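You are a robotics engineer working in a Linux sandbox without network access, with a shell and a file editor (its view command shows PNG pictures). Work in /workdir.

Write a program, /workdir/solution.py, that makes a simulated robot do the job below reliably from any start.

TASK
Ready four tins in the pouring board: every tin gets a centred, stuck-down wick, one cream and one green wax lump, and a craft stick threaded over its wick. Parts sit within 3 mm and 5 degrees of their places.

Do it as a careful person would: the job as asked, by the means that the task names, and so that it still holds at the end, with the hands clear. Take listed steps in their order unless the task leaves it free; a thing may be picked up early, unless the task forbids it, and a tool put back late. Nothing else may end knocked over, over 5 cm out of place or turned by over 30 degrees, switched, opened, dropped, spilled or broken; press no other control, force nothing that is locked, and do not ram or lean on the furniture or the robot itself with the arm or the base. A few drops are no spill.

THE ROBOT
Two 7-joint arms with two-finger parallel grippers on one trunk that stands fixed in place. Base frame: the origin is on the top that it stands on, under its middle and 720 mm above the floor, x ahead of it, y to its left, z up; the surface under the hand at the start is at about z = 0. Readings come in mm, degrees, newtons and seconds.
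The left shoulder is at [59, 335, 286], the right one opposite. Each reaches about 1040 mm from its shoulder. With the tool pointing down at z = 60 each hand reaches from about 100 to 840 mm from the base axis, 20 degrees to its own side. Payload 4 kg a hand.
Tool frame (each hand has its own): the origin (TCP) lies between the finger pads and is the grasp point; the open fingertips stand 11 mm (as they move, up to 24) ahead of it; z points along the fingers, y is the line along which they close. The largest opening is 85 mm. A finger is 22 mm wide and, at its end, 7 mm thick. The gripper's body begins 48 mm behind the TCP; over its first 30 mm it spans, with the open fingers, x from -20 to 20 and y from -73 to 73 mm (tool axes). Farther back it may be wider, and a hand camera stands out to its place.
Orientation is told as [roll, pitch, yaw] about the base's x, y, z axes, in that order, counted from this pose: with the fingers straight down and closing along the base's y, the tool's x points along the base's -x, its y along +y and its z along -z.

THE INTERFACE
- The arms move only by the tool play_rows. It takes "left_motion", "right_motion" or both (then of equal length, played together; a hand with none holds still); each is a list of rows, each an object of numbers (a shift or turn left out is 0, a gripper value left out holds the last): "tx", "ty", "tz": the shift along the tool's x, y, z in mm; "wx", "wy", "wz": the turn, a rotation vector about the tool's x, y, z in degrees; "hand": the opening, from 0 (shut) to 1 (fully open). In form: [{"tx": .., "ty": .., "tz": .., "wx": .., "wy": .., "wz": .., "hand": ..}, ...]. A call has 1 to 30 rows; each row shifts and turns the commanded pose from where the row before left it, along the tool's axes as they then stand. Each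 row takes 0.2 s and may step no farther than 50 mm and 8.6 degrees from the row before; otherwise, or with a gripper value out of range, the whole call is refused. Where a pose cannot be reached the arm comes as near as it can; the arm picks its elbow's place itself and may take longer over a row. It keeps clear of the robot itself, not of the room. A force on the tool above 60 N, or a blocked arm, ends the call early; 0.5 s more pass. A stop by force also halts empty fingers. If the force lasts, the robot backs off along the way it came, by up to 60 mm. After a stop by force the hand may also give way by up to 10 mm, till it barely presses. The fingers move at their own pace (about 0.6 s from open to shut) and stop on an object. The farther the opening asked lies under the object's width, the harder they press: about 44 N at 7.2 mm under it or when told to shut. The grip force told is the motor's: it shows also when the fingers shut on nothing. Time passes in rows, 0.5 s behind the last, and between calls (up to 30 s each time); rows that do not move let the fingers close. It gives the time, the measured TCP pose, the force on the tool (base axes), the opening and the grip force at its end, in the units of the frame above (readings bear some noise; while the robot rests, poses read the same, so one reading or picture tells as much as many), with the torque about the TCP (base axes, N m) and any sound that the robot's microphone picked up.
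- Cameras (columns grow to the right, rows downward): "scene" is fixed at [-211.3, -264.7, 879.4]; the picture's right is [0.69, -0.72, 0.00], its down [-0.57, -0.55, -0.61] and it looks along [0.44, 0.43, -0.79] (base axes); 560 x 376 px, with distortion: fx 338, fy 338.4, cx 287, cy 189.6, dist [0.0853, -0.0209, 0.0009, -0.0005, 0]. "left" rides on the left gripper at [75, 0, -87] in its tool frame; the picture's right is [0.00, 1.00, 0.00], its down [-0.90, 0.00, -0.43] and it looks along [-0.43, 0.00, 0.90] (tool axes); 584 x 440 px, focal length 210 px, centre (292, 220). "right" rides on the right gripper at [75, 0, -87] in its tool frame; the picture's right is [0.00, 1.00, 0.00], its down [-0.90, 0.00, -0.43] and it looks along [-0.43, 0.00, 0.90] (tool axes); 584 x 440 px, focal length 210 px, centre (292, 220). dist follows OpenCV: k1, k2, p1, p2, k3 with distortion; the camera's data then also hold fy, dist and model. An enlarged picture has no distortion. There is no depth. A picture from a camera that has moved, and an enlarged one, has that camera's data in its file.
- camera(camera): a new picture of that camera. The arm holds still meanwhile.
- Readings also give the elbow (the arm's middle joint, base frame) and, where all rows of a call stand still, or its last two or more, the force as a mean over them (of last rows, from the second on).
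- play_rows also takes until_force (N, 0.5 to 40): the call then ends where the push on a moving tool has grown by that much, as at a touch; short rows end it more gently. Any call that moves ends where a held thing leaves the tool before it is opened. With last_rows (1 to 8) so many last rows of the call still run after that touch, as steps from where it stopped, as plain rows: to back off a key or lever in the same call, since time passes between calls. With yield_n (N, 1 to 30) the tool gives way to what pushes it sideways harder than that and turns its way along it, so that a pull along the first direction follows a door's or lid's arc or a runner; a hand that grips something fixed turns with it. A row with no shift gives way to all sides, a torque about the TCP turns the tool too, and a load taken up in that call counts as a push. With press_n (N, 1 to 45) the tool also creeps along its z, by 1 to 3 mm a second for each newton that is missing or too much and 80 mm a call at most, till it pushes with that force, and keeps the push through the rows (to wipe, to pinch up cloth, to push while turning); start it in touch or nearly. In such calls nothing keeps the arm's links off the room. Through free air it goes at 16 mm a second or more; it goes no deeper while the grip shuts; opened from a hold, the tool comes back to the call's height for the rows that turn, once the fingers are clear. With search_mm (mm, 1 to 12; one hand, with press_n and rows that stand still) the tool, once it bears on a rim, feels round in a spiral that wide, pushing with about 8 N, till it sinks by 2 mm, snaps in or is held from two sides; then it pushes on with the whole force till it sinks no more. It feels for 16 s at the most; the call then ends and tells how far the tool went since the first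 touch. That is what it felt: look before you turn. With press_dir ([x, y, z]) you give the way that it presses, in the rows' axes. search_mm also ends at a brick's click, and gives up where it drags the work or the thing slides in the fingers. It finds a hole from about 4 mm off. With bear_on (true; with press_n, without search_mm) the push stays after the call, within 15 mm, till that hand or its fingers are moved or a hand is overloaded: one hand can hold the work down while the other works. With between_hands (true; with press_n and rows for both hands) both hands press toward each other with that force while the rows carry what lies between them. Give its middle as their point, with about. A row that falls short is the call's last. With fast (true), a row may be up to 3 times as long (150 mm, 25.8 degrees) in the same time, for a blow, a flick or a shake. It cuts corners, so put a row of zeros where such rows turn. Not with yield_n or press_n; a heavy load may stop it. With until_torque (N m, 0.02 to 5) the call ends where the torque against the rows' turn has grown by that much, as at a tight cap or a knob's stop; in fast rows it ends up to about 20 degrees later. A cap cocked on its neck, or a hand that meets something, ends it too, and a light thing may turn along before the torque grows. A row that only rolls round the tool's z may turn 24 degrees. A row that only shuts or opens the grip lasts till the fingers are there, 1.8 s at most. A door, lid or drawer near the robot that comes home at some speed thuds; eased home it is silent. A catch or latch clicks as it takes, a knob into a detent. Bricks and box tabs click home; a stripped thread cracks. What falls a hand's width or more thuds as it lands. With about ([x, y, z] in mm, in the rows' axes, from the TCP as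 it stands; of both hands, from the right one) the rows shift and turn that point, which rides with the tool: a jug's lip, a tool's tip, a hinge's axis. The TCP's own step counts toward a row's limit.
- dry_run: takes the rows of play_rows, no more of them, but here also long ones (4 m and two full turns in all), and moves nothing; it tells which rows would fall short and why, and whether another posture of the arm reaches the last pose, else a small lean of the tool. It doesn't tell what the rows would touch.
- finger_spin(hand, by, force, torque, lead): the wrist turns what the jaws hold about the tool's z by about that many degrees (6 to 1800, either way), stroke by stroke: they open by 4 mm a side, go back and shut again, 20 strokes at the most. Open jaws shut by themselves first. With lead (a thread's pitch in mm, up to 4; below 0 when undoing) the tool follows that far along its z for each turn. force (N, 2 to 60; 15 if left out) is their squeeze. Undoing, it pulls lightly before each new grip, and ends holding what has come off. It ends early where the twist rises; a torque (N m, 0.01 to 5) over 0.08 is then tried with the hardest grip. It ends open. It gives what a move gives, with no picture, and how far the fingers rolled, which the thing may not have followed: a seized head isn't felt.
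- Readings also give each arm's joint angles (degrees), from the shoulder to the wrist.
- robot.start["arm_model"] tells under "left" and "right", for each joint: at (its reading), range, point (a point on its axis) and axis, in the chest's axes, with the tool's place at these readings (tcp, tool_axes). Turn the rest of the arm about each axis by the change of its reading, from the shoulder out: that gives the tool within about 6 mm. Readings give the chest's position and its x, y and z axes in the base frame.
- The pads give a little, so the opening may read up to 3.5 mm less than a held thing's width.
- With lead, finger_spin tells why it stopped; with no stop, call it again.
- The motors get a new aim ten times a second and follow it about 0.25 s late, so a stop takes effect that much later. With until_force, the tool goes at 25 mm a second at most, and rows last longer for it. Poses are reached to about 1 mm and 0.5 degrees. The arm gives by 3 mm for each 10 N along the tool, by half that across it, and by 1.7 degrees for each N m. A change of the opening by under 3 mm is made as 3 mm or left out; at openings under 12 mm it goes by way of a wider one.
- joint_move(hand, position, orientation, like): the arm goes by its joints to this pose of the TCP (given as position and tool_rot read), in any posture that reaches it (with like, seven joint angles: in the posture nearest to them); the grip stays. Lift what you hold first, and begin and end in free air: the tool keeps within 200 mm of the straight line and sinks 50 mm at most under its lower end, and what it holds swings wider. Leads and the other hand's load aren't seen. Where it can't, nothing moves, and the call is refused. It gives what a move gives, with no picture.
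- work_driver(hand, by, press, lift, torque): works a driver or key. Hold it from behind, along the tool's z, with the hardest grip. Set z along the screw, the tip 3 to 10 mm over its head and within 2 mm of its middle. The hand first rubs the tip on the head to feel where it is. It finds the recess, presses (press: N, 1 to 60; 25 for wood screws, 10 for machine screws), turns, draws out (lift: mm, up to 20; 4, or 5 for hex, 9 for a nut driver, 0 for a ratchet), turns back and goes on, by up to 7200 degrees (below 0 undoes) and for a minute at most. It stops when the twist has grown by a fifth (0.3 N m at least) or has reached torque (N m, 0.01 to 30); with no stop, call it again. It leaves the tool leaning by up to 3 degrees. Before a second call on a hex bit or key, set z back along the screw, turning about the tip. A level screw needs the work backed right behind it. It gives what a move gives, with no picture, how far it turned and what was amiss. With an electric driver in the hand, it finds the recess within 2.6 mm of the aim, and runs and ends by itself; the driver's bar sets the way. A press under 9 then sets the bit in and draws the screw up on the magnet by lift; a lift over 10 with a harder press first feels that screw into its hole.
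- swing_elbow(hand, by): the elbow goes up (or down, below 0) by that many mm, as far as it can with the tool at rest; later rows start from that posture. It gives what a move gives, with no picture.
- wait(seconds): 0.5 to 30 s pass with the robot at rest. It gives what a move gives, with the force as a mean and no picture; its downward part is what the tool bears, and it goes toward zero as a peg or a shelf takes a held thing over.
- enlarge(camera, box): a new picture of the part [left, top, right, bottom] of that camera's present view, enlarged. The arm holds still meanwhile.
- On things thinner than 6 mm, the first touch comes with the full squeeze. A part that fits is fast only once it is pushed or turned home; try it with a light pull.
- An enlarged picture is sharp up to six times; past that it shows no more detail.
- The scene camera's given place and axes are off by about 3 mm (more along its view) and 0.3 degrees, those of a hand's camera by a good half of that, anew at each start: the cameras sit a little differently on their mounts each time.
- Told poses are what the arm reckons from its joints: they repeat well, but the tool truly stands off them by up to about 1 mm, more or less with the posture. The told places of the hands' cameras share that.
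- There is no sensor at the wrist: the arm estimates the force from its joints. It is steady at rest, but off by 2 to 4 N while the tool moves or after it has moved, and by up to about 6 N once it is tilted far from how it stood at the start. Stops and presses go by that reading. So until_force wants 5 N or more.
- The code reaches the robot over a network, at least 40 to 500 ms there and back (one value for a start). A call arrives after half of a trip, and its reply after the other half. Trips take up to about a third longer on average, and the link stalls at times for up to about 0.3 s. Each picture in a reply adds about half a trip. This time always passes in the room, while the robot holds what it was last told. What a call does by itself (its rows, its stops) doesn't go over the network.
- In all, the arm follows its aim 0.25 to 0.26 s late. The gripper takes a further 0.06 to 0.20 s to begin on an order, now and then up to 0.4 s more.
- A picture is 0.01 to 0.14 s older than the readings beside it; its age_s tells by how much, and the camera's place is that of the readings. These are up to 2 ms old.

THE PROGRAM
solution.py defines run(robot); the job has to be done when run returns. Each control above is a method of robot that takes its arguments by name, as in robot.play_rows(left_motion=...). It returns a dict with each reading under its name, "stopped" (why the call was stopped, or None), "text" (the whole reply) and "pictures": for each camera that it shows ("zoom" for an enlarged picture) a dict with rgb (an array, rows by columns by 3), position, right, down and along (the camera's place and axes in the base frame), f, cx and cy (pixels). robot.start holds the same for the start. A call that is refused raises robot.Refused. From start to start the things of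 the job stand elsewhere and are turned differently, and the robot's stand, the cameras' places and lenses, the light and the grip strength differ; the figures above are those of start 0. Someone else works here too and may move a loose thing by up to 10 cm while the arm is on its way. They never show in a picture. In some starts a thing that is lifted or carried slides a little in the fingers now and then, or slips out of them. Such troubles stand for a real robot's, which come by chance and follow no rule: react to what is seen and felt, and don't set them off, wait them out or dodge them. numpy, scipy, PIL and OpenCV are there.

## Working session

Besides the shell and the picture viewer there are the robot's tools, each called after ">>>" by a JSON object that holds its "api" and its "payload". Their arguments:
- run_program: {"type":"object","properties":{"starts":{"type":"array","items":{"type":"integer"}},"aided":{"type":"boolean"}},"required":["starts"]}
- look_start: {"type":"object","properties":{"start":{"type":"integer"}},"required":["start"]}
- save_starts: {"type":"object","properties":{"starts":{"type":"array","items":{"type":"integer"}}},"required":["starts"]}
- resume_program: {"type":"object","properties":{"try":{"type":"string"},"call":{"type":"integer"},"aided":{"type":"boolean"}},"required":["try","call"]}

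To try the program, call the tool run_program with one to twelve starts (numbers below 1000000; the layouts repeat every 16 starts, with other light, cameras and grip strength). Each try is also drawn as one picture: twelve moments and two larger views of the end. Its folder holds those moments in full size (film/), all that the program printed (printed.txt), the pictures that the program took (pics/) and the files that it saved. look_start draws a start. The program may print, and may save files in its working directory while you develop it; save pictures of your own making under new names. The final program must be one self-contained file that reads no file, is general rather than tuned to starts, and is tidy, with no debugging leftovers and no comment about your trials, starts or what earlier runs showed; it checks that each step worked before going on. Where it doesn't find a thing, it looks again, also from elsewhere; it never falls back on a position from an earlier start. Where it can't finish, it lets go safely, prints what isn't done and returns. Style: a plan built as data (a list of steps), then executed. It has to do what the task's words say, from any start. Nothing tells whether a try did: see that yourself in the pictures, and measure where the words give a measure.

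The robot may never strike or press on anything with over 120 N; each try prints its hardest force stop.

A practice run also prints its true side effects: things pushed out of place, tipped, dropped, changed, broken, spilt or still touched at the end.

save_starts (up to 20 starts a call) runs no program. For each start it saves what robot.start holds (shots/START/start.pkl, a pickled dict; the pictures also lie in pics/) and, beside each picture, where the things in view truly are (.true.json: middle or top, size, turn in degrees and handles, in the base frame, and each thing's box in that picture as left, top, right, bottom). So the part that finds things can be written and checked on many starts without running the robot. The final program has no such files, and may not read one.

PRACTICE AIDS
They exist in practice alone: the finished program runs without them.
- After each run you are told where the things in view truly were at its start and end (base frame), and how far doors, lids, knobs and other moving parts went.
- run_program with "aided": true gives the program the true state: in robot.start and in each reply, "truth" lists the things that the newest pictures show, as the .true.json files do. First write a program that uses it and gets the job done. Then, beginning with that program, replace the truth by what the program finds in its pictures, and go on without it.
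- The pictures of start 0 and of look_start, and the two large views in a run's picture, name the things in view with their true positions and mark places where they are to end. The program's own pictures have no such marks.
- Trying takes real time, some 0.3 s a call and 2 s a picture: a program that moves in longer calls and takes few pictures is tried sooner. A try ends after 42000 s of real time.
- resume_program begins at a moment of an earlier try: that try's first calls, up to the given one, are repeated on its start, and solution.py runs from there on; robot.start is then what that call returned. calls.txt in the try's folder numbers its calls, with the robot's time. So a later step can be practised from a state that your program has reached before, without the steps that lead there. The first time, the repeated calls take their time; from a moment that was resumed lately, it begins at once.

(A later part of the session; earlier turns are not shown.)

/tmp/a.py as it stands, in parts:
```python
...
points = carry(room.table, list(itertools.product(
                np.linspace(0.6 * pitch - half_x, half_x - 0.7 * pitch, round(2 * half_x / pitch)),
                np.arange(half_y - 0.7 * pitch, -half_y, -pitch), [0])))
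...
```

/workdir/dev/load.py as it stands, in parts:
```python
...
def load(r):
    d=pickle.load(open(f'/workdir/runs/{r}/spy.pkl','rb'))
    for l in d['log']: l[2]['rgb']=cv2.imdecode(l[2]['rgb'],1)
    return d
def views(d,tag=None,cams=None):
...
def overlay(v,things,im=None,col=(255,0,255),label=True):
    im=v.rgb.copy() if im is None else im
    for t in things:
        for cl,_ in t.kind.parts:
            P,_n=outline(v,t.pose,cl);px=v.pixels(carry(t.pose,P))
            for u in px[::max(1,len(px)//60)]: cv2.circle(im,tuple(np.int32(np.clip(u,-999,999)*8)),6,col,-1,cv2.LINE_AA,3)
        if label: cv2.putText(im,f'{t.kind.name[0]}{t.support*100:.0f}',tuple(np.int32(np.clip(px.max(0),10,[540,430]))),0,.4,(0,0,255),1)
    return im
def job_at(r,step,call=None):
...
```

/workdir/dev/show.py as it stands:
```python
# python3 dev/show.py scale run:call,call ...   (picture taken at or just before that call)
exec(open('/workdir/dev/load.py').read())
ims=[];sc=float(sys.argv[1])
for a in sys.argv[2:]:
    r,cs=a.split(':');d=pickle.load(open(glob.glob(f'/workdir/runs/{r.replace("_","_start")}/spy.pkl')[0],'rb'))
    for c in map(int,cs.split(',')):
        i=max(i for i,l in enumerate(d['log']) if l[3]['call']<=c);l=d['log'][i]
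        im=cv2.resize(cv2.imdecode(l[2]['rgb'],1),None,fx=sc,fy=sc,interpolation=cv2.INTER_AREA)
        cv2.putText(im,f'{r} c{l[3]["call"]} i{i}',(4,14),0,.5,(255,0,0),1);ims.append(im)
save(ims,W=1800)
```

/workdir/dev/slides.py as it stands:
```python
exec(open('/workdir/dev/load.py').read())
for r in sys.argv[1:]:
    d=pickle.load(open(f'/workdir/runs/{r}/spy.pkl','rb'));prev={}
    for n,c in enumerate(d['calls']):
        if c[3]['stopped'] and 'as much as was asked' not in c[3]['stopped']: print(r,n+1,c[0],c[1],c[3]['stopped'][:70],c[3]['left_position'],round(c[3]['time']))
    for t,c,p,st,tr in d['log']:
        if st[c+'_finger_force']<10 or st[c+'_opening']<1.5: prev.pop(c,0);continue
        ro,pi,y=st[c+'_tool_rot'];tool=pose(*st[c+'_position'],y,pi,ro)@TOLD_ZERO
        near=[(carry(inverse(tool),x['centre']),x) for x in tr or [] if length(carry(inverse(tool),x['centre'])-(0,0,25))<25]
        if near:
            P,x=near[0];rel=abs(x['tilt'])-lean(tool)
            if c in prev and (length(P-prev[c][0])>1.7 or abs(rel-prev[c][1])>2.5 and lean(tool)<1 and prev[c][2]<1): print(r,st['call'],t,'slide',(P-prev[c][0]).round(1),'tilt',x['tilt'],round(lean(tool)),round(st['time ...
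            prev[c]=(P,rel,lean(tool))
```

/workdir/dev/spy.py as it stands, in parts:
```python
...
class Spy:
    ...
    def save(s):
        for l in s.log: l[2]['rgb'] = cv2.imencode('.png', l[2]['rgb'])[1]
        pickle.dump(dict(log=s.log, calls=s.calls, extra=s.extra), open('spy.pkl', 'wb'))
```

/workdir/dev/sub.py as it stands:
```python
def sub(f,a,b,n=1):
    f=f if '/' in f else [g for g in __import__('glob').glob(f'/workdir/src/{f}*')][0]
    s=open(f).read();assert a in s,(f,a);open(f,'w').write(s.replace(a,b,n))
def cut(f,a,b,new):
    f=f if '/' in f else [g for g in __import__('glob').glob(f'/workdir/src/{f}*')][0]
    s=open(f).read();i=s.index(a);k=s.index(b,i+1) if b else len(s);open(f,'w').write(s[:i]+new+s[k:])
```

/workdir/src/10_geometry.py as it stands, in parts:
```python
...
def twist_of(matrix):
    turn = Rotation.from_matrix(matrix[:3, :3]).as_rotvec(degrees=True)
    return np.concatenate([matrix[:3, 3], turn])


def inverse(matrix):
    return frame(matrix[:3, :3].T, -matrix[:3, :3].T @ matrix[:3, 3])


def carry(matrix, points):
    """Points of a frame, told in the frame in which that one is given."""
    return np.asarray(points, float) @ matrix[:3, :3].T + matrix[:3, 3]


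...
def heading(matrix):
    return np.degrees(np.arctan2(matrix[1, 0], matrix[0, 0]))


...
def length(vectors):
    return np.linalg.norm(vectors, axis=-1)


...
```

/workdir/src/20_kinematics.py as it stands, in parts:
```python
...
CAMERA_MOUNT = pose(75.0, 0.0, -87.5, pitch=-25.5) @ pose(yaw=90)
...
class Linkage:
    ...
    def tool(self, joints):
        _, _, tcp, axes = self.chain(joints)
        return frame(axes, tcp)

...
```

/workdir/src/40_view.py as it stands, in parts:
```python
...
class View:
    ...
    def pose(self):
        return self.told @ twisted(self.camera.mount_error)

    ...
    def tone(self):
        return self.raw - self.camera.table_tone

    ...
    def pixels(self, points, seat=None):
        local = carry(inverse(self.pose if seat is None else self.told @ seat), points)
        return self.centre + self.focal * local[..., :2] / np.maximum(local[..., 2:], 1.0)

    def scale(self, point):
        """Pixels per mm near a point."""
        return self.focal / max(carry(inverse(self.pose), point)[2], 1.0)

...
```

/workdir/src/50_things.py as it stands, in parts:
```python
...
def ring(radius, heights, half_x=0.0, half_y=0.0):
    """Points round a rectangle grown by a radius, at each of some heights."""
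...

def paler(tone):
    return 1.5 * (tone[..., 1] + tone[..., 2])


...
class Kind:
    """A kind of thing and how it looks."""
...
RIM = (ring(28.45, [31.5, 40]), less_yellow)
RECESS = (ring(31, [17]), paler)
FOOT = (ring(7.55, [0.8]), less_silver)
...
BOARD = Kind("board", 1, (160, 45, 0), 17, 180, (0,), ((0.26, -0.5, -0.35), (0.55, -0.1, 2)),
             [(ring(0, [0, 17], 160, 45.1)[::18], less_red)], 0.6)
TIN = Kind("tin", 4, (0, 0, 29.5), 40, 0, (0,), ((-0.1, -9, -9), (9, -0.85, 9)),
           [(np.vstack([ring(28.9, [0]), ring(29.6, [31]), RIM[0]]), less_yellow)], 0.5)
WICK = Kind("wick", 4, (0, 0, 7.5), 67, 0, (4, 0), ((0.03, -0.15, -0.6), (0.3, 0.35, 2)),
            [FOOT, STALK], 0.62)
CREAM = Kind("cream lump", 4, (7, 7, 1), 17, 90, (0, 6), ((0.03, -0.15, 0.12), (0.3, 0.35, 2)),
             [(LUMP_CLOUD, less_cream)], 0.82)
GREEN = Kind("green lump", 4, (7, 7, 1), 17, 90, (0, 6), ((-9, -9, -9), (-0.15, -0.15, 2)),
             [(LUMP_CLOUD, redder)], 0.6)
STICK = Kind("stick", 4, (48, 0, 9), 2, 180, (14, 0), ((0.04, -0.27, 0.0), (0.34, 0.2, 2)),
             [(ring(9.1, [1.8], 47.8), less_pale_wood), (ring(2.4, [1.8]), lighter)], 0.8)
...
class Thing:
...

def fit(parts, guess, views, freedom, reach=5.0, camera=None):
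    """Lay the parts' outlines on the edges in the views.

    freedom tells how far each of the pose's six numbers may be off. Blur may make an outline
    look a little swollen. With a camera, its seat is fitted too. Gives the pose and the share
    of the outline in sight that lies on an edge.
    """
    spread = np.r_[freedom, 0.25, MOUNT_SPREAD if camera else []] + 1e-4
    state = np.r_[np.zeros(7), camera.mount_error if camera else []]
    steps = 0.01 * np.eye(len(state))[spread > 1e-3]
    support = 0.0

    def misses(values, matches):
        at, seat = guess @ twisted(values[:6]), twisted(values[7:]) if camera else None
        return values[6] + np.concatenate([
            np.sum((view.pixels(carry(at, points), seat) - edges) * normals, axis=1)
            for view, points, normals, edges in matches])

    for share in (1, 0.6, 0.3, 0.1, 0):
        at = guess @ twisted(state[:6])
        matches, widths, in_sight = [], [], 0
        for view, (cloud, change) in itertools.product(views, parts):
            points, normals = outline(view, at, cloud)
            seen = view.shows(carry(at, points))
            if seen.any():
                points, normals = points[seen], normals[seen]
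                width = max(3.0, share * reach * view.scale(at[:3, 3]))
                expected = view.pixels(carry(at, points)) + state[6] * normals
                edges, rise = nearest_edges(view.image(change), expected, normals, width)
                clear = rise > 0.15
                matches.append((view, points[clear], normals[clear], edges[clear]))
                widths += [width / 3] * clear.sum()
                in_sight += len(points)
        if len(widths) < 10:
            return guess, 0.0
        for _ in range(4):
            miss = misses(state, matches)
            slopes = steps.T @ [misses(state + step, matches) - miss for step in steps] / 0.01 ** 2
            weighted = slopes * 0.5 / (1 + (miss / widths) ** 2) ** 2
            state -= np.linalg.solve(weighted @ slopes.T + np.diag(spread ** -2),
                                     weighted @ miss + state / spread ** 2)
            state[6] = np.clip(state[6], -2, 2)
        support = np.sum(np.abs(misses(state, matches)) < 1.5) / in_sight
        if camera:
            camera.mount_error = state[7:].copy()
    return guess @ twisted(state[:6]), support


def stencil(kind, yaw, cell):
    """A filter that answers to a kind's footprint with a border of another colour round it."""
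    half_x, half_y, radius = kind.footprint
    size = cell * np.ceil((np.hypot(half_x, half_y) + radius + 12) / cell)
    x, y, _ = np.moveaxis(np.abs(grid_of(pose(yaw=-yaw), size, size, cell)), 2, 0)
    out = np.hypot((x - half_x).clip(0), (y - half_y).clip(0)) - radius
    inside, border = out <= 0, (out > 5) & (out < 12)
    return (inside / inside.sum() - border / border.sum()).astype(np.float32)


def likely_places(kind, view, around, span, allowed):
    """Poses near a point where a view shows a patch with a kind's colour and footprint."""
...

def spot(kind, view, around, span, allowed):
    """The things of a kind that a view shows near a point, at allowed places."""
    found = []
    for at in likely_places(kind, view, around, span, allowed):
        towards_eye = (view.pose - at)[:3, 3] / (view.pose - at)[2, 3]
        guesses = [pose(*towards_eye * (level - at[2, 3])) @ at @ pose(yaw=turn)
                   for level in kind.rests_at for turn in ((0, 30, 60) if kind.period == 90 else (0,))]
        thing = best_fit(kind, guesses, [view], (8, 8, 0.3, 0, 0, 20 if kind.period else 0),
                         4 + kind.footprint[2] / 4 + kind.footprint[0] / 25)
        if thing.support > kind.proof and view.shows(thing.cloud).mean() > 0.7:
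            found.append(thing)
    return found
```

```bash
cd /workdir
python3 - <<'E'
exec(open('dev/sub.py').read())
sub('50','def fit(parts, guess, views, freedom, reach=5.0, camera=None):','def fit(parts, guess, views, freedom, reach=5.0, swell=0.25, camera=None):')
sub('50','np.r_[freedom, 0.25,','np.r_[freedom, swell,')
sub('50','width = max(3.0, share * reach * view.scale(at[:3, 3]))','width = max(3.0, max(1.0, share * reach) * view.scale(carry(at, points[0])))')
sub('50','np.abs(misses(state, matches)) < 1.5)','np.abs(misses(state, matches)) / widths < 1.5)')
sub('50','(9, -0.85, 9)','(9, -0.52, 9)')
sub('50','''def stencil(''','''def fit_level(parts, guess, view, turn=0.0, reach=5.0):
    """Fit something that stands level at a known height, whatever size it seems to have."""
    at, support = fit(parts, guess, [view], (6, 6, 4, 0, 0, turn), reach)
    ray = carry(at, parts[0][0].mean(axis=0)) - view.pose[:3, 3]
    return pose(*ray * (guess - at)[2, 3] / ray[2]) @ at, support


def stencil(''')
sub('50','''def spot(kind, view, around, span, allowed):
    """The things of a kind that a view shows near a point, at allowed places."""
    found = []
    for at in likely_places(kind, view, around, span, allowed):
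''','''def spot(kind, view, around, span, allowed):
    """The things of a kind that a view shows near a point, at allowed places."""
    found = []
    for at in likely_places(kind, view, around, span, allowed):
''')
sub('50','RECESS = ','MOUTH = (ring(26.75, [40]), less_orange)\nRECESS = ')
sub('50','def paler(','''def less_orange(tone):
    return 1.5 * (tone[..., 2] - tone[..., 0])


def paler(''')
E
cat > dev/inhand.py <<'E'
exec(open('/workdir/dev/load.py').read())
NAMES={'pouring board':BOARD,'small gold tin':TIN,'sticky-footed wick':WICK,'soy wax lump':CREAM,'green wax lump':GREEN,'drilled craft stick':STICK}
MARK={TIN:[MOUTH],WICK:[FOOT],CREAM:CREAM.parts,GREEN:GREEN.parts,STICK:STICK.parts}
ims=[]
for r in sys.argv[2:]:
    d=load(r);ref=None
    for i,(t,c,p,st,tr) in enumerate(d['log']):
        if st[c+'_finger_force']<10 or st[c+'_opening']<1.5: ref=None;continue
        v=views(d,[i])[0];u=v.pixels(carry(v.tool,(0,0,30)))
        if not 40<u[1]<400 or v.focal<300: continue
        near=[x for x in tr or [] if length(carry(inverse(v.tool),x['centre'])-(0,0,25))<25]
        if not near: continue
        x=near[0];k=NAMES[x['name']];tool=v.told@inverse(CAMERA_MOUNT);T=carry(inverse(v.tool),x['centre'])
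        if k.name.split()[0] not in sys.argv[1]: continue
        if ref is None:
            g=pose(*np.array(x['centre'])-(0,0,k.height/2),heading(v.tool));T0=T
            a,s=fit(MARK[k],g,[v],(3,3,4,0,2,2*bool(k.period)),5,0);ref=inverse(tool)@a;s0=s
        else:
            a,s=fit(MARK[k],tool@ref,[v],(3,.5,4,0,2,0),8,0);now=inverse(tool)@a;m=(0,0,k.height/2)
            print(r[-2:],st['call'],k.name[:5],(carry(now,m)-carry(ref,m)).round(1),twist_of(inverse(ref)@now)[4].round(1),'true',(T-T0).round(1),x['tilt'],round(s0,2),round(s,2))
        ims.append(cv2.resize(overlay(v,[Thing(Kind('a',0,0,0,0,0,0,MARK[k],0),a,s)]),None,fx=.5,fy=.5,interpolation=cv2.INTER_AREA))
save(ims[:24],W=1800)
E
python3 dev/inhand.py "tin wick cream green" 026_start68 026_start64
```

```text
68 73 tin [-0.2  0.4  2. ] -1.0 true [-1.4 -0.8 -0.3] 0 0.98 0.94
68 105 tin [ 0.3  0.  -5.7] 1.7 true [-0.3 -0.  -6. ] 1 1.0 0.92
68 136 tin [-0.5  0.1 -0. ] -0.3 true [-1.  -0.1  0.2] 0 0.94 0.95
68 245 tin [-2.5  0.5  2. ] 1.3 true [-0.2  0.4 -0.1] 0 0.99 0.94
68 314 wick [ 2.1 -0.  -0.6] 2.8 true [-0.1  0.3  0.2] 0 0.95 0.94
68 342 wick [1.4 0.1 1. ] 2.9 true [ 0.3 -0.9  0.1] 0 0.95 0.95
68 419 wick [ 1.5 -0.  -2.2] 0.7 true [ 0.5 -0.4  0.1] 0 0.95 0.94
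68 449 cream [ 0.8 -0.1  1.4] 0.0 true [-0.2 -0.2  3.2] 2 1.0 1.0
68 477 cream [ 0.1  0.  -0.1] 1.0 true [-0.6 -0.3  0.7] 0 1.0 0.95
68 545 cream [ 2.7  0.2 -3.9] -0.2 true [ 0.3 -0.5  0. ] 0 1.0 0.88
68 571 green [ 1.5 -0.  -2.5] 2.4 true [ 0.  -0.   0.5] 0 1.0 1.0
68 601 green [ 0.5  0.2 -0.9] -1.3 true [ 0.2 -0.8  1. ] 0 1.0 1.0
68 634 green [1.1 0.1 2.3] 2.5 true [-0.5  0.9  5.1] 2 1.0 1.0
68 660 green [ 1.4 -0.  -1.9] 5.0 true [-0.6 -0.6  0.2] 0 0.99 1.0
64 148 tin [ 0.1 -0.1 -0. ] -0.1 true [-0.5  0.2  0.3] 0 0.84 0.92
64 217 tin [-0.2 -0.   0.2] 0.1 true [-0.3 -0.5  0.3] 0 0.97 1.0
64 251 tin [ 0.2  0.1 -0.2] -0.1 true [-0.5  1.   0.2] 0 0.99 1.0
```

```bash
cd /workdir && wc -l src/*.py dev/*.py && cat src/00_head.py src/10_geometry.py src/20_kinematics.py
```

```text
    16 src/00_head.py
   103 src/10_geometry.py
   110 src/20_kinematics.py
   203 src/30_arm.py
   172 src/40_view.py
   268 src/50_things.py
   206 src/60_room.py
   441 src/70_job.py
    28 dev/an.py
    37 dev/dims.py
    28 dev/e1.py
    16 dev/e10.py
    21 dev/e11.py
    26 dev/e12.py
     7 dev/e13.py
    19 dev/e2.py
    22 dev/e3.py
    24 dev/e4.py
    29 dev/e5.py
    16 dev/e6.py
    11 dev/e7.py
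    18 dev/e8.py
    20 dev/e9.py
    21 dev/ev.py
    33 dev/full.py
    33 dev/g1.py
    10 dev/hdr.py
    22 dev/inhand.py
    70 dev/lib0.py
    47 dev/load.py
    12 dev/mklay.py
    10 dev/show.py
    13 dev/slides.py
    21 dev/spy.py
     6 dev/sub.py
  2139 total
"""Ready four candle tins in the pouring board.

Lengths are in mm, angles in degrees and forces in N. A pose is a 4 x 4 matrix in
the base frame. A thing's own frame has its origin in the middle of its underside.
"""
import itertools
from collections import Counter, namedtuple
from contextlib import suppress
from dataclasses import dataclass

import cv2
import numpy as np
from scipy.ndimage import binary_fill_holes
from scipy.sparse.csgraph import dijkstra
from scipy.spatial.transform import Rotation


class Trouble(Exception):
    """A step did not work out."""


# ------------------------------------------------------------------ geometry

def spin(axis, degrees):
    """Rotations about x, y or z (0, 1, 2) for an array of angles."""
    angle = np.radians(degrees)
    i, j = (axis + 1) % 3, (axis + 2) % 3
    matrix = np.zeros(np.shape(angle) + (3, 3))
    matrix[..., axis, axis] = 1
    matrix[..., i, i] = matrix[..., j, j] = np.cos(angle)
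    matrix[..., j, i] = np.sin(angle)
    matrix[..., i, j] = -np.sin(angle)
    return matrix


def frame(rotation, origin):
    matrix = np.eye(4)
    matrix[:3, :3], matrix[:3, 3] = rotation, origin
    return matrix


def pose(x=0.0, y=0.0, z=0.0, yaw=0.0, pitch=0.0, roll=0.0):
    return frame(spin(2, yaw) @ spin(1, pitch) @ spin(0, roll), (x, y, z))


def twisted(twist):
    """The pose for a shift and a rotation vector, given as six numbers."""
    return frame(cv2.Rodrigues(np.radians(twist[3:]))[0], twist[:3])


def twist_of(matrix):
    turn = Rotation.from_matrix(matrix[:3, :3]).as_rotvec(degrees=True)
    return np.concatenate([matrix[:3, 3], turn])


def inverse(matrix):
    return frame(matrix[:3, :3].T, -matrix[:3, :3].T @ matrix[:3, 3])


def carry(matrix, points):
    """Points of a frame, told in the frame in which that one is given."""
    return np.asarray(points, float) @ matrix[:3, :3].T + matrix[:3, 3]


def raised(matrix, height):
    return pose(z=height) @ matrix


def heading(matrix):
    return np.degrees(np.arctan2(matrix[1, 0], matrix[0, 0]))


def lean(matrix):
    """The angle between a frame's z axis and the plumb line."""
    return np.degrees(np.arccos(min(1.0, abs(matrix[2, 2]))))


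def wrapped(angle, period=360.0):
    return (angle + period / 2) % period - period / 2


def apart(first, second):
    """The distance between two poses, seen from above."""
    return float(np.hypot(*(first[:2, 3] - second[:2, 3])))


def length(vectors):
    return np.linalg.norm(vectors, axis=-1)


def unit(vectors):
    return vectors / np.maximum(length(vectors), 1e-9)[..., None]


# An upright obstacle: a rectangle grown by a radius, whose -x face may lean back.
Block = namedtuple("Block", "x y yaw half_x half_y radius top slope", defaults=[0.0])


def block_gaps(spheres, blocks):
    """For sets of spheres (..., n, 4), the least distance to any of the blocks."""
    x, y, yaw, half_x, half_y, radius, top, slope = np.array(blocks, float).T
    dx, dy, z = spheres[..., :1] - x, spheres[..., 1:2] - y, spheres[..., 2:3]
    cos, sin = np.cos(np.radians(yaw)), np.sin(np.radians(yaw))
    along = dx * cos + dy * sin
    out_x = np.maximum(along - half_x, (slope * z - along - half_x) / np.hypot(1, slope))
    out_y = np.abs(dy * cos - dx * sin) - half_y

    def joined(a, b):
        return np.where((a > 0) & (b > 0), np.hypot(a, b), np.maximum(a, b))

    gaps = joined(joined(out_x, out_y) - radius, z - top) - spheres[..., 3:]
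    return gaps.min(axis=(-1, -2))


def sphere_gaps(spheres, others):
    """For sets of spheres (..., n, 4), the least distance to any of the others (m, 4)."""
    gaps = length(spheres[..., None, :3] - others[:, :3]) - spheres[..., 3:] - others[:, 3]
    return gaps.min(axis=(-1, -2))


# ------------------------------------------------------------------ the arms' build

UPPER_ARM, FOREARM, WRIST_TO_TCP, CRANK = 420.8, 314.4, 309.5, 12.0
SHOULDERS = {"left": (60.0, 330.0, 286.0), "right": (60.0, -330.0, 286.0)}
JOINT_SIGNS = {"left": (-1, 1, 1, 1, 1, 1, 1), "right": (1, 1, -1, 1, -1, 1, -1)}
JOINT_LOW = np.array([-170.0, -120.0, -170.0, 12.0, -170.0, -115.0, -168.0])
JOINT_HIGH = np.array([170.0, 120.0, 170.0, 144.3, 170.0, 115.0, 168.0])
UPPER_ARM_ROLLS = np.array([0.0, 20.0, -20.0, 40.0, -40.0, 60.0, -60.0])
WIDEST = 85.0
FINGERS_DOWN = pose(roll=180)
TOLD_ZERO = pose(pitch=180)
CAMERA_MOUNT = pose(75.0, 0.0, -87.5, pitch=-25.5) @ pose(yaw=90)
ROBOT_POSTS = [Block(0, 0, 0, 0, 0, 80, 150), Block(0, 0, 0, 0, 0, 45, 3000),
               *(Block(x, y, 0, 0, 0, 68, 330) for x, y, _ in SHOULDERS.values())]


def fingertip(opening):
    """How far the fingertips stand ahead of the TCP."""
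    return np.sqrt(57.15 ** 2 - (opening / 2 - 6) ** 2) - 32.95


def hand_spheres(opening):
    """Spheres (x, y, z, radius) in the tool frame that fill the gripper and its camera."""
    tip, pad = fingertip(opening), opening / 2
    finger = [(x, pad + 3.5, tip - back, 4.5) for x in (-7, 0, 7) for back in (4, 14, 24, 34)]
    finger += [(0, pad + 7, tip - back, 8) for back in (13, 23, 33, 43)]
    finger += [(0, pad + 12, tip - 54, 17), (0, 30 + pad * 0.62, -38, 17),
               (0, 46 + pad * 0.28, -55, 18), (0, 42, -78, 22), (0, 14, -68, 22)]
    mirrored = [(x, -y, z, radius) for x, y, z, radius in finger]
    body = [(0, 0, -92, 40), (0, 0, -122, 42), (0, 0, -155, 45), (-35, 0, -105, 29),
            (77, 0, -100, 29), (50, 0, -118, 26), (52, 24, -165, 27), (52, -24, -165, 27)]
    return np.array(finger + mirrored + body, float)


class Linkage:
    """The kinematics of one arm: a ball joint at the shoulder and at the wrist, and an elbow."""

    def __init__(self, side):
        self.shoulder = np.array(SHOULDERS[side])
        self.signs = np.array(JOINT_SIGNS[side])
        self.crank = CRANK * self.signs[2]

    def chain(self, joints):
        """The elbow, the wrist, the TCP and the tool's axes for postures (..., 7)."""
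        q = np.moveaxis(joints * self.signs, -1, 0)
        upper = spin(2, q[0]) @ spin(1, q[1])
        fore = upper @ spin(2, q[2]) @ spin(1, q[3])
        axes = fore @ spin(2, q[4]) @ spin(1, q[5]) @ spin(2, q[6] + 180)
        elbow = self.shoulder + UPPER_ARM * upper[..., 2] + self.crank * (upper[..., 1] - fore[..., 1])
        wrist = elbow + FOREARM * fore[..., 2]
        return elbow, wrist, wrist + WRIST_TO_TCP * axes[..., 2], axes

    def tool(self, joints):
        _, _, tcp, axes = self.chain(joints)
        return frame(axes, tcp)

    def postures(self, tool, rolls=UPPER_ARM_ROLLS):
        """A posture for each roll of the upper arm and each way of the wrist; NaN if none."""
        reach = tool[:3, 3] - WRIST_TO_TCP * tool[:3, 2] - self.shoulder
        roll = np.radians(np.tile(rolls, 2)) * self.signs[2]
        way = np.repeat([1.0, -1.0], len(rolls))
        cos, sin = np.cos(roll), np.sin(roll)
        excess = reach @ reach - UPPER_ARM ** 2 - FOREARM ** 2 - 2 * self.crank ** 2 * (1 - cos)
        with np.errstate(invalid="ignore"):
            bend = (np.arccos(excess / (2 * FOREARM * np.hypot(UPPER_ARM, self.crank * sin)))
                    + np.arctan2(self.crank * sin, UPPER_ARM))
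            out = FOREARM * np.sin(bend) * cos + self.crank * sin
            aside = FOREARM * np.sin(bend) * sin + self.crank * (1 - cos)
            up = UPPER_ARM + FOREARM * np.cos(bend)
            dip = np.arccos(reach[2] / np.hypot(out, up)) - np.arctan2(out, up)
        swing = (np.arctan2(reach[1], reach[0])
                 - np.arctan2(aside, out * np.cos(dip) + up * np.sin(dip)))
        inner = np.degrees([swing, dip, roll, bend])
        fore = spin(2, inner[0]) @ spin(1, inner[1]) @ spin(2, inner[2]) @ spin(1, inner[3])
        rest = fore.transpose(0, 2, 1) @ tool[:3, :3] @ spin(2, 180)
        outer = np.degrees([np.arctan2(way * rest[:, 1, 2], way * rest[:, 0, 2]),
                            way * np.arccos(np.clip(rest[:, 2, 2], -1, 1)),
                            np.arctan2(way * rest[:, 2, 1], -way * rest[:, 2, 0])])
        joints = wrapped(np.vstack([inner, outer]).T * self.signs)
        joints[~np.all((joints >= JOINT_LOW) & (joints <= JOINT_HIGH), axis=1)] = np.nan
        return joints

    def spheres(self, joints, hand):
        """The spheres that fill the hand, and those of the links, for postures (n, 7)."""
        elbow, wrist, tcp, axes = self.chain(joints)
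        centres = tcp[:, None] + hand[:, :3] @ axes.transpose(0, 2, 1)

        def filled(points, radii):
            radii = np.broadcast_to(radii, points.shape[:2])
            return np.concatenate([points, radii[..., None]], axis=2)

        def between(start, end, shares):
            return end[:, None] + (start - end)[:, None] * np.array(shares)[:, None]

        links = np.concatenate([between(self.shoulder, elbow, np.linspace(0, 0.6, 6)),
                                between(elbow, wrist, np.linspace(0, 0.84, 6)),
                                between(tcp, wrist, [0.13, 0.26, 0.39])], axis=1)
        return np.concatenate([filled(centres, hand[:, 3]), filled(links, 52.0)], axis=1)


def awkwardness(joints):
    """How far postures (..., 7) are from those in which straight moves go best."""
    near_limit = np.maximum(0, np.abs(joints) - [140, 100, 140, 138, 120, 100, 140]).sum(axis=-1)
    stretched = np.maximum(0, 35 - joints[..., 3])
    straight_wrist = np.maximum(0, 18 - np.abs(joints[..., 5]))
    behind_post = np.maximum(0, joints[..., 0] - 85)
    return (1.5 * np.abs(joints[..., 2]) + 3 * (near_limit + stretched)
            + 6 * (straight_wrist + behind_post))
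```

```bash
cd /workdir && cat src/30_arm.py src/40_view.py
```

```text
# ------------------------------------------------------------------ moving an arm

class Dropped(Trouble):
    """What the hand held has left it."""


class Arm:
    """One arm with its gripper and camera. All that it does keeps clear of the room."""

    def __init__(self, link, room, side):
        self.link, self.room, self.side = link, room, side
        self.linkage = Linkage(side)
        self.partner = None
        self.rest = self.joints
        self.aim = self.tool
        self.load = np.zeros((0, 4))
        self.camera = Camera(self)

    def reading(self, name):
        return np.array(self.link.latest[f"{self.side}_{name}"], float)

    @property
    def tool(self):
        roll, pitch, yaw = self.reading("tool_rot")
        return pose(*self.reading("position"), yaw, pitch, roll) @ TOLD_ZERO

    @property
    def joints(self):
        return self.reading("joint angles")

    @property
    def opening(self):
        return float(np.clip(self.reading("opening"), 0, WIDEST))

    @property
    def resting(self):
        return length((self.tool - self.linkage.tool(self.rest))[:3, 3]) < 15

    def body(self, joints=None):
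        joints = self.joints if joints is None else joints
        return self.linkage.spheres(joints[None], hand_spheres(self.opening))[0]

    def clearance(self, joints, hand, other_arm, ignore=()):
        """For each posture, the least distance from the arm to anything."""
        spheres = self.linkage.spheres(joints, hand)
        over_table = (spheres[..., 2] - 1.15 * spheres[..., 3]).min(axis=-1) + 4
        return np.minimum.reduce([block_gaps(spheres, self.room.blocks(ignore)), over_table,
                                  sphere_gaps(spheres[:, -23:], other_arm[-23:]) - 50])

    def posture_for(self, tools, opening, ignore=(), margin=2.0, beat=np.inf):
        """The cost and the best posture from which straight moves lead through these poses."""
        options = np.stack([self.linkage.postures(tool) for tool in tools], axis=1)
        sweep = np.abs(options - options[:, :1]).max(axis=(1, 2))
        costs = awkwardness(options).max(axis=1) + 0.15 * np.abs(options[:, 0] - self.joints).max(1)
        for index in np.argsort(costs)[:3]:
            if sweep[index] < 75 and costs[index] < beat:
                gap = self.clearance(path_through(options[index], 3.0), hand_spheres(opening),
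                                     self.partner.body(self.partner.rest), ignore).min()
                if gap > margin:
                    return costs[index] + 4 * max(0, 15 - gap), options[index, 0]
        return np.inf, None

    def stations(self, joints):
        """Postures by which the arm may leave or reach this one: lifted, or tucked in."""
        tool, rolls = self.linkage.tool(joints), joints[2:3]
        inward = unit((self.linkage.shoulder - tool[:3, 3]) * [1, 1, 0])
        lifted = [self.linkage.postures(pose(*inward * back) @ raised(tool, up), rolls)
                  [int(joints[5] < 0)] for up in (50, 130, 250) for back in (0, up, -up)]
        tucked = [np.array([swing, dip, 0, bend, 0, wrist, roll])
                  for swing in (joints[0], joints[0] / 2, joints[0] / 4 - 45)
                  for dip, bend, wrist in ((-7, 87, 100), (-25, 90, 115)) for roll in (joints[6], 0)]
        return [posture for posture in lifted if np.isfinite(posture).all()] + tucked

    def route(self, goal):
        """Postures that lead clear of everything from the present one to the goal."""
        hand, other_arm = np.vstack([self.load, hand_spheres(self.opening)]), self.partner.body()
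        ends = np.array([self.joints, goal])
        slack = self.clearance(ends, hand, other_arm) - 1

        def clear(postures):
            from_ends = length(self.linkage.chain(postures)[2][:, None] - self.linkage.chain(ends)[2])
            needed = np.minimum(25, (slack + 0.1 * from_ends).min(axis=1))
            return self.clearance(postures, hand, other_arm) >= needed

        stations = np.array(self.stations(ends[0]) + self.stations(ends[1]))
        nodes = np.vstack([ends, stations[clear(stations)]])
        costs = 10 + length((nodes[:, None] - nodes) * [1, 1, 1, 1, 1, 1, 0.3])
        for _ in range(500):
            _, following = dijkstra(costs, indices=1, return_predecessors=True)
            if following[0] < 0:
                break
            chain = [0]
            while chain[-1] != 1:
                leg = [chain[-1], following[chain[-1]]]
                if not clear(path_through(nodes[leg], 3.0)).all():
                    costs[leg, leg[::-1]] = 0
                    break
                chain.append(leg[1])
            else:
                return nodes[chain]
        raise Trouble(f"the {self.side} arm has no clear way")

    def travel(self, tool, posture):
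        """Go through free air to a pose, once the other arm has gone to its rest."""
        self.partner.retire()
        self.follow_route(tool, posture)

    def retire(self):
        if not self.resting:
            self.rest[6] = np.clip(self.joints[6], -140, 140)
            self.follow_route(self.linkage.tool(self.rest), self.rest)

    def follow_route(self, tool, posture):
        route = self.route(posture)
        stops = [stop for leg in zip(route, route[1:]) for stop in self.short_legs(*leg)]
        for joints in stops[:-1]:
            self.joint_move(self.linkage.tool(joints), joints)
        self.joint_move(tool, posture)

    def short_legs(self, start, end):
        """Cut a joint move into legs on which the tool keeps near the straight line."""
        tcp = self.linkage.chain(np.linspace(start, end, 9))[2]
        bulge = length(tcp - np.linspace(tcp[0], tcp[-1], 9)).max()
        if bulge < 130 and tcp[:, 2].min() > min(tcp[0, 2], tcp[-1, 2]) - 35:
            return [end]
        middle = (start + end) / 2
        return self.short_legs(start, middle) + self.short_legs(middle, end)

    def joint_move(self, tool, posture):
        turn = Rotation.from_matrix((tool @ TOLD_ZERO)[:3, :3]).as_euler("xyz", degrees=True)
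        self.command("joint_move", tool, hand=self.side, position=tool[:3, 3].tolist(),
                     orientation=turn.tolist(), like=posture.tolist())

    def command(self, name, aim, **arguments):
        """Make a call that moves the arm. Tells whether it ended at a touch that was asked for."""
        stopped = self.link.call(name, **arguments)["stopped"]
        self.aim = self.tool if stopped else aim
        if stopped and "left the tool" in stopped:
            raise Dropped("it slipped out of the fingers")
        if stopped and "until_force" not in arguments:
            raise Trouble(f"the {self.side} arm was stopped: {stopped}")
        if not stopped and length(self.tool[:3, 3] - aim[:3, 3]) > 25:
            self.aim = self.tool
            raise Trouble(f"the {self.side} arm fell short")
        return bool(stopped)

    def move(self, *legs, **options):
        """Play straight legs, each a pose and the step per row, and perhaps an opening."""
        rows, aims = [], [self.aim]
        for goal, step, *opening in legs:
            start = aims[-1]
            twist = twist_of(inverse(start) @ goal)
            count = int(max(length(twist[:3]) / step, length(twist[3:]) / 7) + 0.999) or 1
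            for share in np.arange(1, count + 1) / count:
                aims.append(start @ twisted(twist * share))
                values = twist_of(inverse(aims[-2]) @ aims[-1]).tolist()
                values += [float(width) / WIDEST for width in opening]
                rows.append(dict(zip(("tx", "ty", "tz", "wx", "wy", "wz", "hand"), values)))
        for first in range(0, len(rows), 30):
            motion = {f"{self.side}_motion": rows[first:first + 30]}
            if self.command("play_rows", aims[min(first + 30, len(rows))], **motion, **options):
                return True
        return False

    def grip(self, opening):
        self.move((self.aim, 1, opening))

    def settle(self, goal, point=(0, 0, 20), within=0.45):
        """Work against the joints' friction till a point of the tool stands where it should."""
        for _ in range(5):
            miss = carry(goal, point) - carry(self.tool, point)
            if length(miss * [1, 1, 0.5]) < within:
                return
            self.move((pose(*0.8 * miss) @ self.aim, 1))

    def touch(self, depth, force=6.0, step=1.0):
        """Go straight down till something is felt. Tells whether it was."""
        return self.move((raised(self.aim, -depth), step), until_force=force)


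def path_through(postures, step):
    """Postures along straight lines in joint space, at most a step of degrees apart."""
    legs = [np.linspace(a, b, int(np.abs(b - a).max() / step) + 1, endpoint=False)
            for a, b in zip(postures, postures[1:])]
    return np.vstack(legs + [postures[-1:]])


class Link:
    """The line to the robot; keeps the latest readings."""

    def __init__(self, robot):
        self.robot = robot
        self.latest = dict(robot.start)

    def call(self, name, **arguments):
        try:
            reply = getattr(self.robot, name)(**arguments)
        except self.robot.Refused as refusal:
            raise Trouble(f"{name} was refused: {refusal}") from refusal
        self.latest.update(reply)
        return reply


# ------------------------------------------------------------------ pictures

PICTURE_SIZE = np.array([584.0, 440.0])
FOCAL = 209.5
MOUNT_SPREAD = np.array([1.2, 1.2, 2.5, 0.17, 0.17, 0.17])
CARD_HEIGHT, CARD_SLOPE = 280.0, 0.53


def tones(rgb):
    """Per pixel, as logarithms: red and blue against green, and green against its surroundings."""
    red, green, blue = np.moveaxis(np.log(cv2.GaussianBlur(rgb + np.float32(4), (0, 0), 0.8)), 2, 0)
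    return np.dstack([red - green, blue - green, green - cv2.blur(green, (91, 91))])


def sample(image, pixels):
    pixels = pixels.astype(np.float32)
    return cv2.remap(image, pixels[..., 0], pixels[..., 1], cv2.INTER_LINEAR,
                     borderMode=cv2.BORDER_REPLICATE)


class View:
    """A picture with the place of the camera that took it."""

    def __init__(self, picture, camera, robot_spheres):
        self.camera = camera
        self.raw = tones(picture["rgb"])
        self.lit = picture["rgb"][..., 1] > 28
        self.images = {}
        axes = np.column_stack([picture["right"], picture["down"], picture["along"]])
        self.told = frame(Rotation.from_matrix(axes).as_matrix(), picture["position"])
        self.focal = picture["f"]
        self.centre = np.array([picture["cx"], picture["cy"]]) - 0.5
        self.open = self.past(robot_spheres)

    @property
    def pose(self):
        return self.told @ twisted(self.camera.mount_error)

    @property
    def tone(self):
        return self.raw - self.camera.table_tone

    def image(self, measure):
        """The picture as some measure of its tones."""
        if measure not in self.images:
            self.images[measure] = measure(self.tone)
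        return self.images[measure]

    def past(self, spheres):
        """A coarse mask of the pixels whose rays miss the spheres."""
        grid = np.dstack(np.meshgrid(*[np.arange(1.5, size, 4) for size in PICTURE_SIZE]))
        rays = unit(np.dstack([(grid - self.centre) / self.focal, np.ones(grid.shape[:2])]))
        centres, radii = carry(inverse(self.pose), spheres[:, :3]), 1.12 * spheres[:, 3] + 1.8
        outside = length(centres) > radii + 10
        grazing = np.sqrt(length(centres[outside]) ** 2 - radii[outside] ** 2)
        return np.all(rays @ centres[outside].T < grazing, axis=2)

    def pixels(self, points, seat=None):
        local = carry(inverse(self.pose if seat is None else self.told @ seat), points)
        return self.centre + self.focal * local[..., :2] / np.maximum(local[..., 2:], 1.0)

    def scale(self, point):
        """Pixels per mm near a point."""
        return self.focal / max(carry(inverse(self.pose), point)[2], 1.0)

    def shows(self, points):
        """Which points lie in the picture and are not hidden by the robot."""
        pixels = self.pixels(points)
        inside = np.clip(pixels, 2, PICTURE_SIZE - 3)
        cells = (inside // 4).astype(int)
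        return np.all(inside == pixels, axis=-1) & self.open[cells[..., 1], cells[..., 0]]

    def from_above(self, mask, cells):
        """A mask over the picture, laid out on a grid of points, and which of these are seen."""
        seen = self.shows(cells)
        return sample(mask.astype(np.float32), self.pixels(cells)) * seen, seen

    def table_mask(self):
        red, blue, _ = np.moveaxis(self.tone, 2, 0)
        mask = (np.abs(red) < 0.08) & (np.abs(red + blue + 0.04) < 0.13) & self.lit
        return cv2.medianBlur(mask.astype(np.uint8), 5)


class Camera:
    """A hand's camera, with what has been learnt about its colours and its seat."""

    def __init__(self, arm):
        self.arm = arm
        self.table_tone = np.zeros(3, np.float32)
        self.mount_error = np.zeros(6)
        self.calibrated = False

    def take(self, box=None):
        arm = self.arm
        if box is None:
            picture = arm.link.call("camera", camera=arm.side)["pictures"][arm.side]
        else:
            picture = arm.link.call("enlarge", camera=arm.side, box=box)["pictures"]["zoom"]
        return View(picture, self, np.vstack([arm.body(), arm.partner.body()]))

    def close_up(self, points, border=8.0):
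        """An enlarged picture of some points, with a border of so many mm."""
        local = carry(inverse(self.arm.tool @ CAMERA_MOUNT), points)
        depth = np.maximum(local[:, 2:], 20)
        pixels = PICTURE_SIZE / 2 + FOCAL * local[:, :2] / depth
        low = (pixels - border * FOCAL / depth).min(axis=0).clip(0, PICTURE_SIZE)
        high = (pixels + border * FOCAL / depth).max(axis=0).clip(0, PICTURE_SIZE)
        half = PICTURE_SIZE / 2 * np.clip(max((high - low) / PICTURE_SIZE), 1 / 6, 1)
        if half[0] > 0.47 * PICTURE_SIZE[0]:
            return self.take()
        middle = np.clip((low + high) / 2, half, PICTURE_SIZE - half)
        return self.take([*(middle - half).tolist(), *(middle + half).tolist()])

    def learn_table_tone(self, views):
        """The table top is the commonest greenish colour in sight."""
        seen = np.vstack([view.raw[1::4, 1::4][view.open & view.lit[1::4, 1::4]] for view in views])
        seen = seen[(seen[:, 0] < 0.0) & (seen[:, 0] + seen[:, 1] < -0.18)]
        if len(seen) < 500:
            raise Trouble("the table is not in sight")
        self.table_tone[:2] = np.median(seen, axis=0)[:2]


def grid_of(origin, half_x, half_y, cell, height=0.0):
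    """Points (rows along x, columns along y) that cover a rectangle round a pose."""
    xs, ys = np.arange(-half_x, half_x + 1e-6, cell), np.arange(-half_y, half_y + 1e-6, cell)
    points = carry(origin, np.stack(np.meshgrid(xs, ys, [0.0], indexing="ij"), axis=-1)[:, :, 0])
    points[..., 2] = height
    return points


def bare_table(views, cells):
    """Which of the points show as bare table in any of the views."""
    return np.any([view.from_above(view.table_mask(), cells)[0] > 0.5 for view in views], axis=0)


def map_table(views):
    """The table's frame (x towards the wall behind it), its half sizes, and the walls and card."""
    cell = 5.0
    cells = grid_of(pose(400, 100), 1000, 1300, cell)
    bare = cv2.morphologyEx(bare_table(views, cells).astype(np.uint8), cv2.MORPH_OPEN,
                            cv2.getStructuringElement(cv2.MORPH_ELLIPSE, (9, 9)))
    _, labels, stats, _ = cv2.connectedComponentsWithStats(bare)
    top = (labels == 1 + np.argmax(stats[1:, cv2.CC_STAT_AREA])).astype(np.uint8)
    border = np.vstack(cv2.findContours(top, cv2.RETR_EXTERNAL, cv2.CHAIN_APPROX_NONE)[0])
    border = cells[border[:, 0, 1], border[:, 0, 0]]

    def straightness(yaw):
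        across = np.sort(border @ spin(2, yaw)[:, :2], axis=0).T
        return sum((np.searchsorted(row, row + cell) - np.arange(len(row))).sum() for row in across)

    yaw = max(np.arange(-45.1, 45, 0.25), key=straightness)
    yaw = min((yaw, wrapped(yaw + 90, 180)), key=lambda turn: np.ptp(border @ spin(2, turn)[:, 0]))
    (front, right), (back, left) = np.percentile(border @ spin(2, yaw)[:, :2], [2, 98], axis=0)
    table = pose(yaw=yaw) @ pose((front + back) / 2, (right + left) / 2)
    half_x, half_y = (back - front) / 2, (left - right) / 2

    def block(x, y, *rest):
        return Block(*carry(table, (x, y, 0))[:2], yaw, *rest)

    fixtures = [block(half_x + 490, 0, 500, 3000, 0, 3000),
                block(0, half_y + 490, 3000, 500, 0, 3000)]
    bare = bare_table(views, grid_of(table, half_x, half_y, cell))[:-10]
    bare = cv2.morphologyEx(bare.astype(np.uint8), cv2.MORPH_OPEN, np.ones((3, 3), np.uint8))
    covered = (np.argmax(bare[::-1], axis=0) + 10.5) * cell
    ends = np.flatnonzero(np.diff(np.r_[0, covered > 130, 0])).reshape(-1, 2)
    for first, last in ends[np.diff(ends)[:, 0] * cell > 60]:
        deep = np.percentile(covered[first:last], 35) + 6
        fixtures.append(block(half_x - deep / 2, (first + last - 1) / 2 * cell - half_y,
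                              deep / 2, (last - first) / 2 * cell + 10, 0, CARD_HEIGHT, CARD_SLOPE))
    return table, (half_x, half_y), fixtures
```

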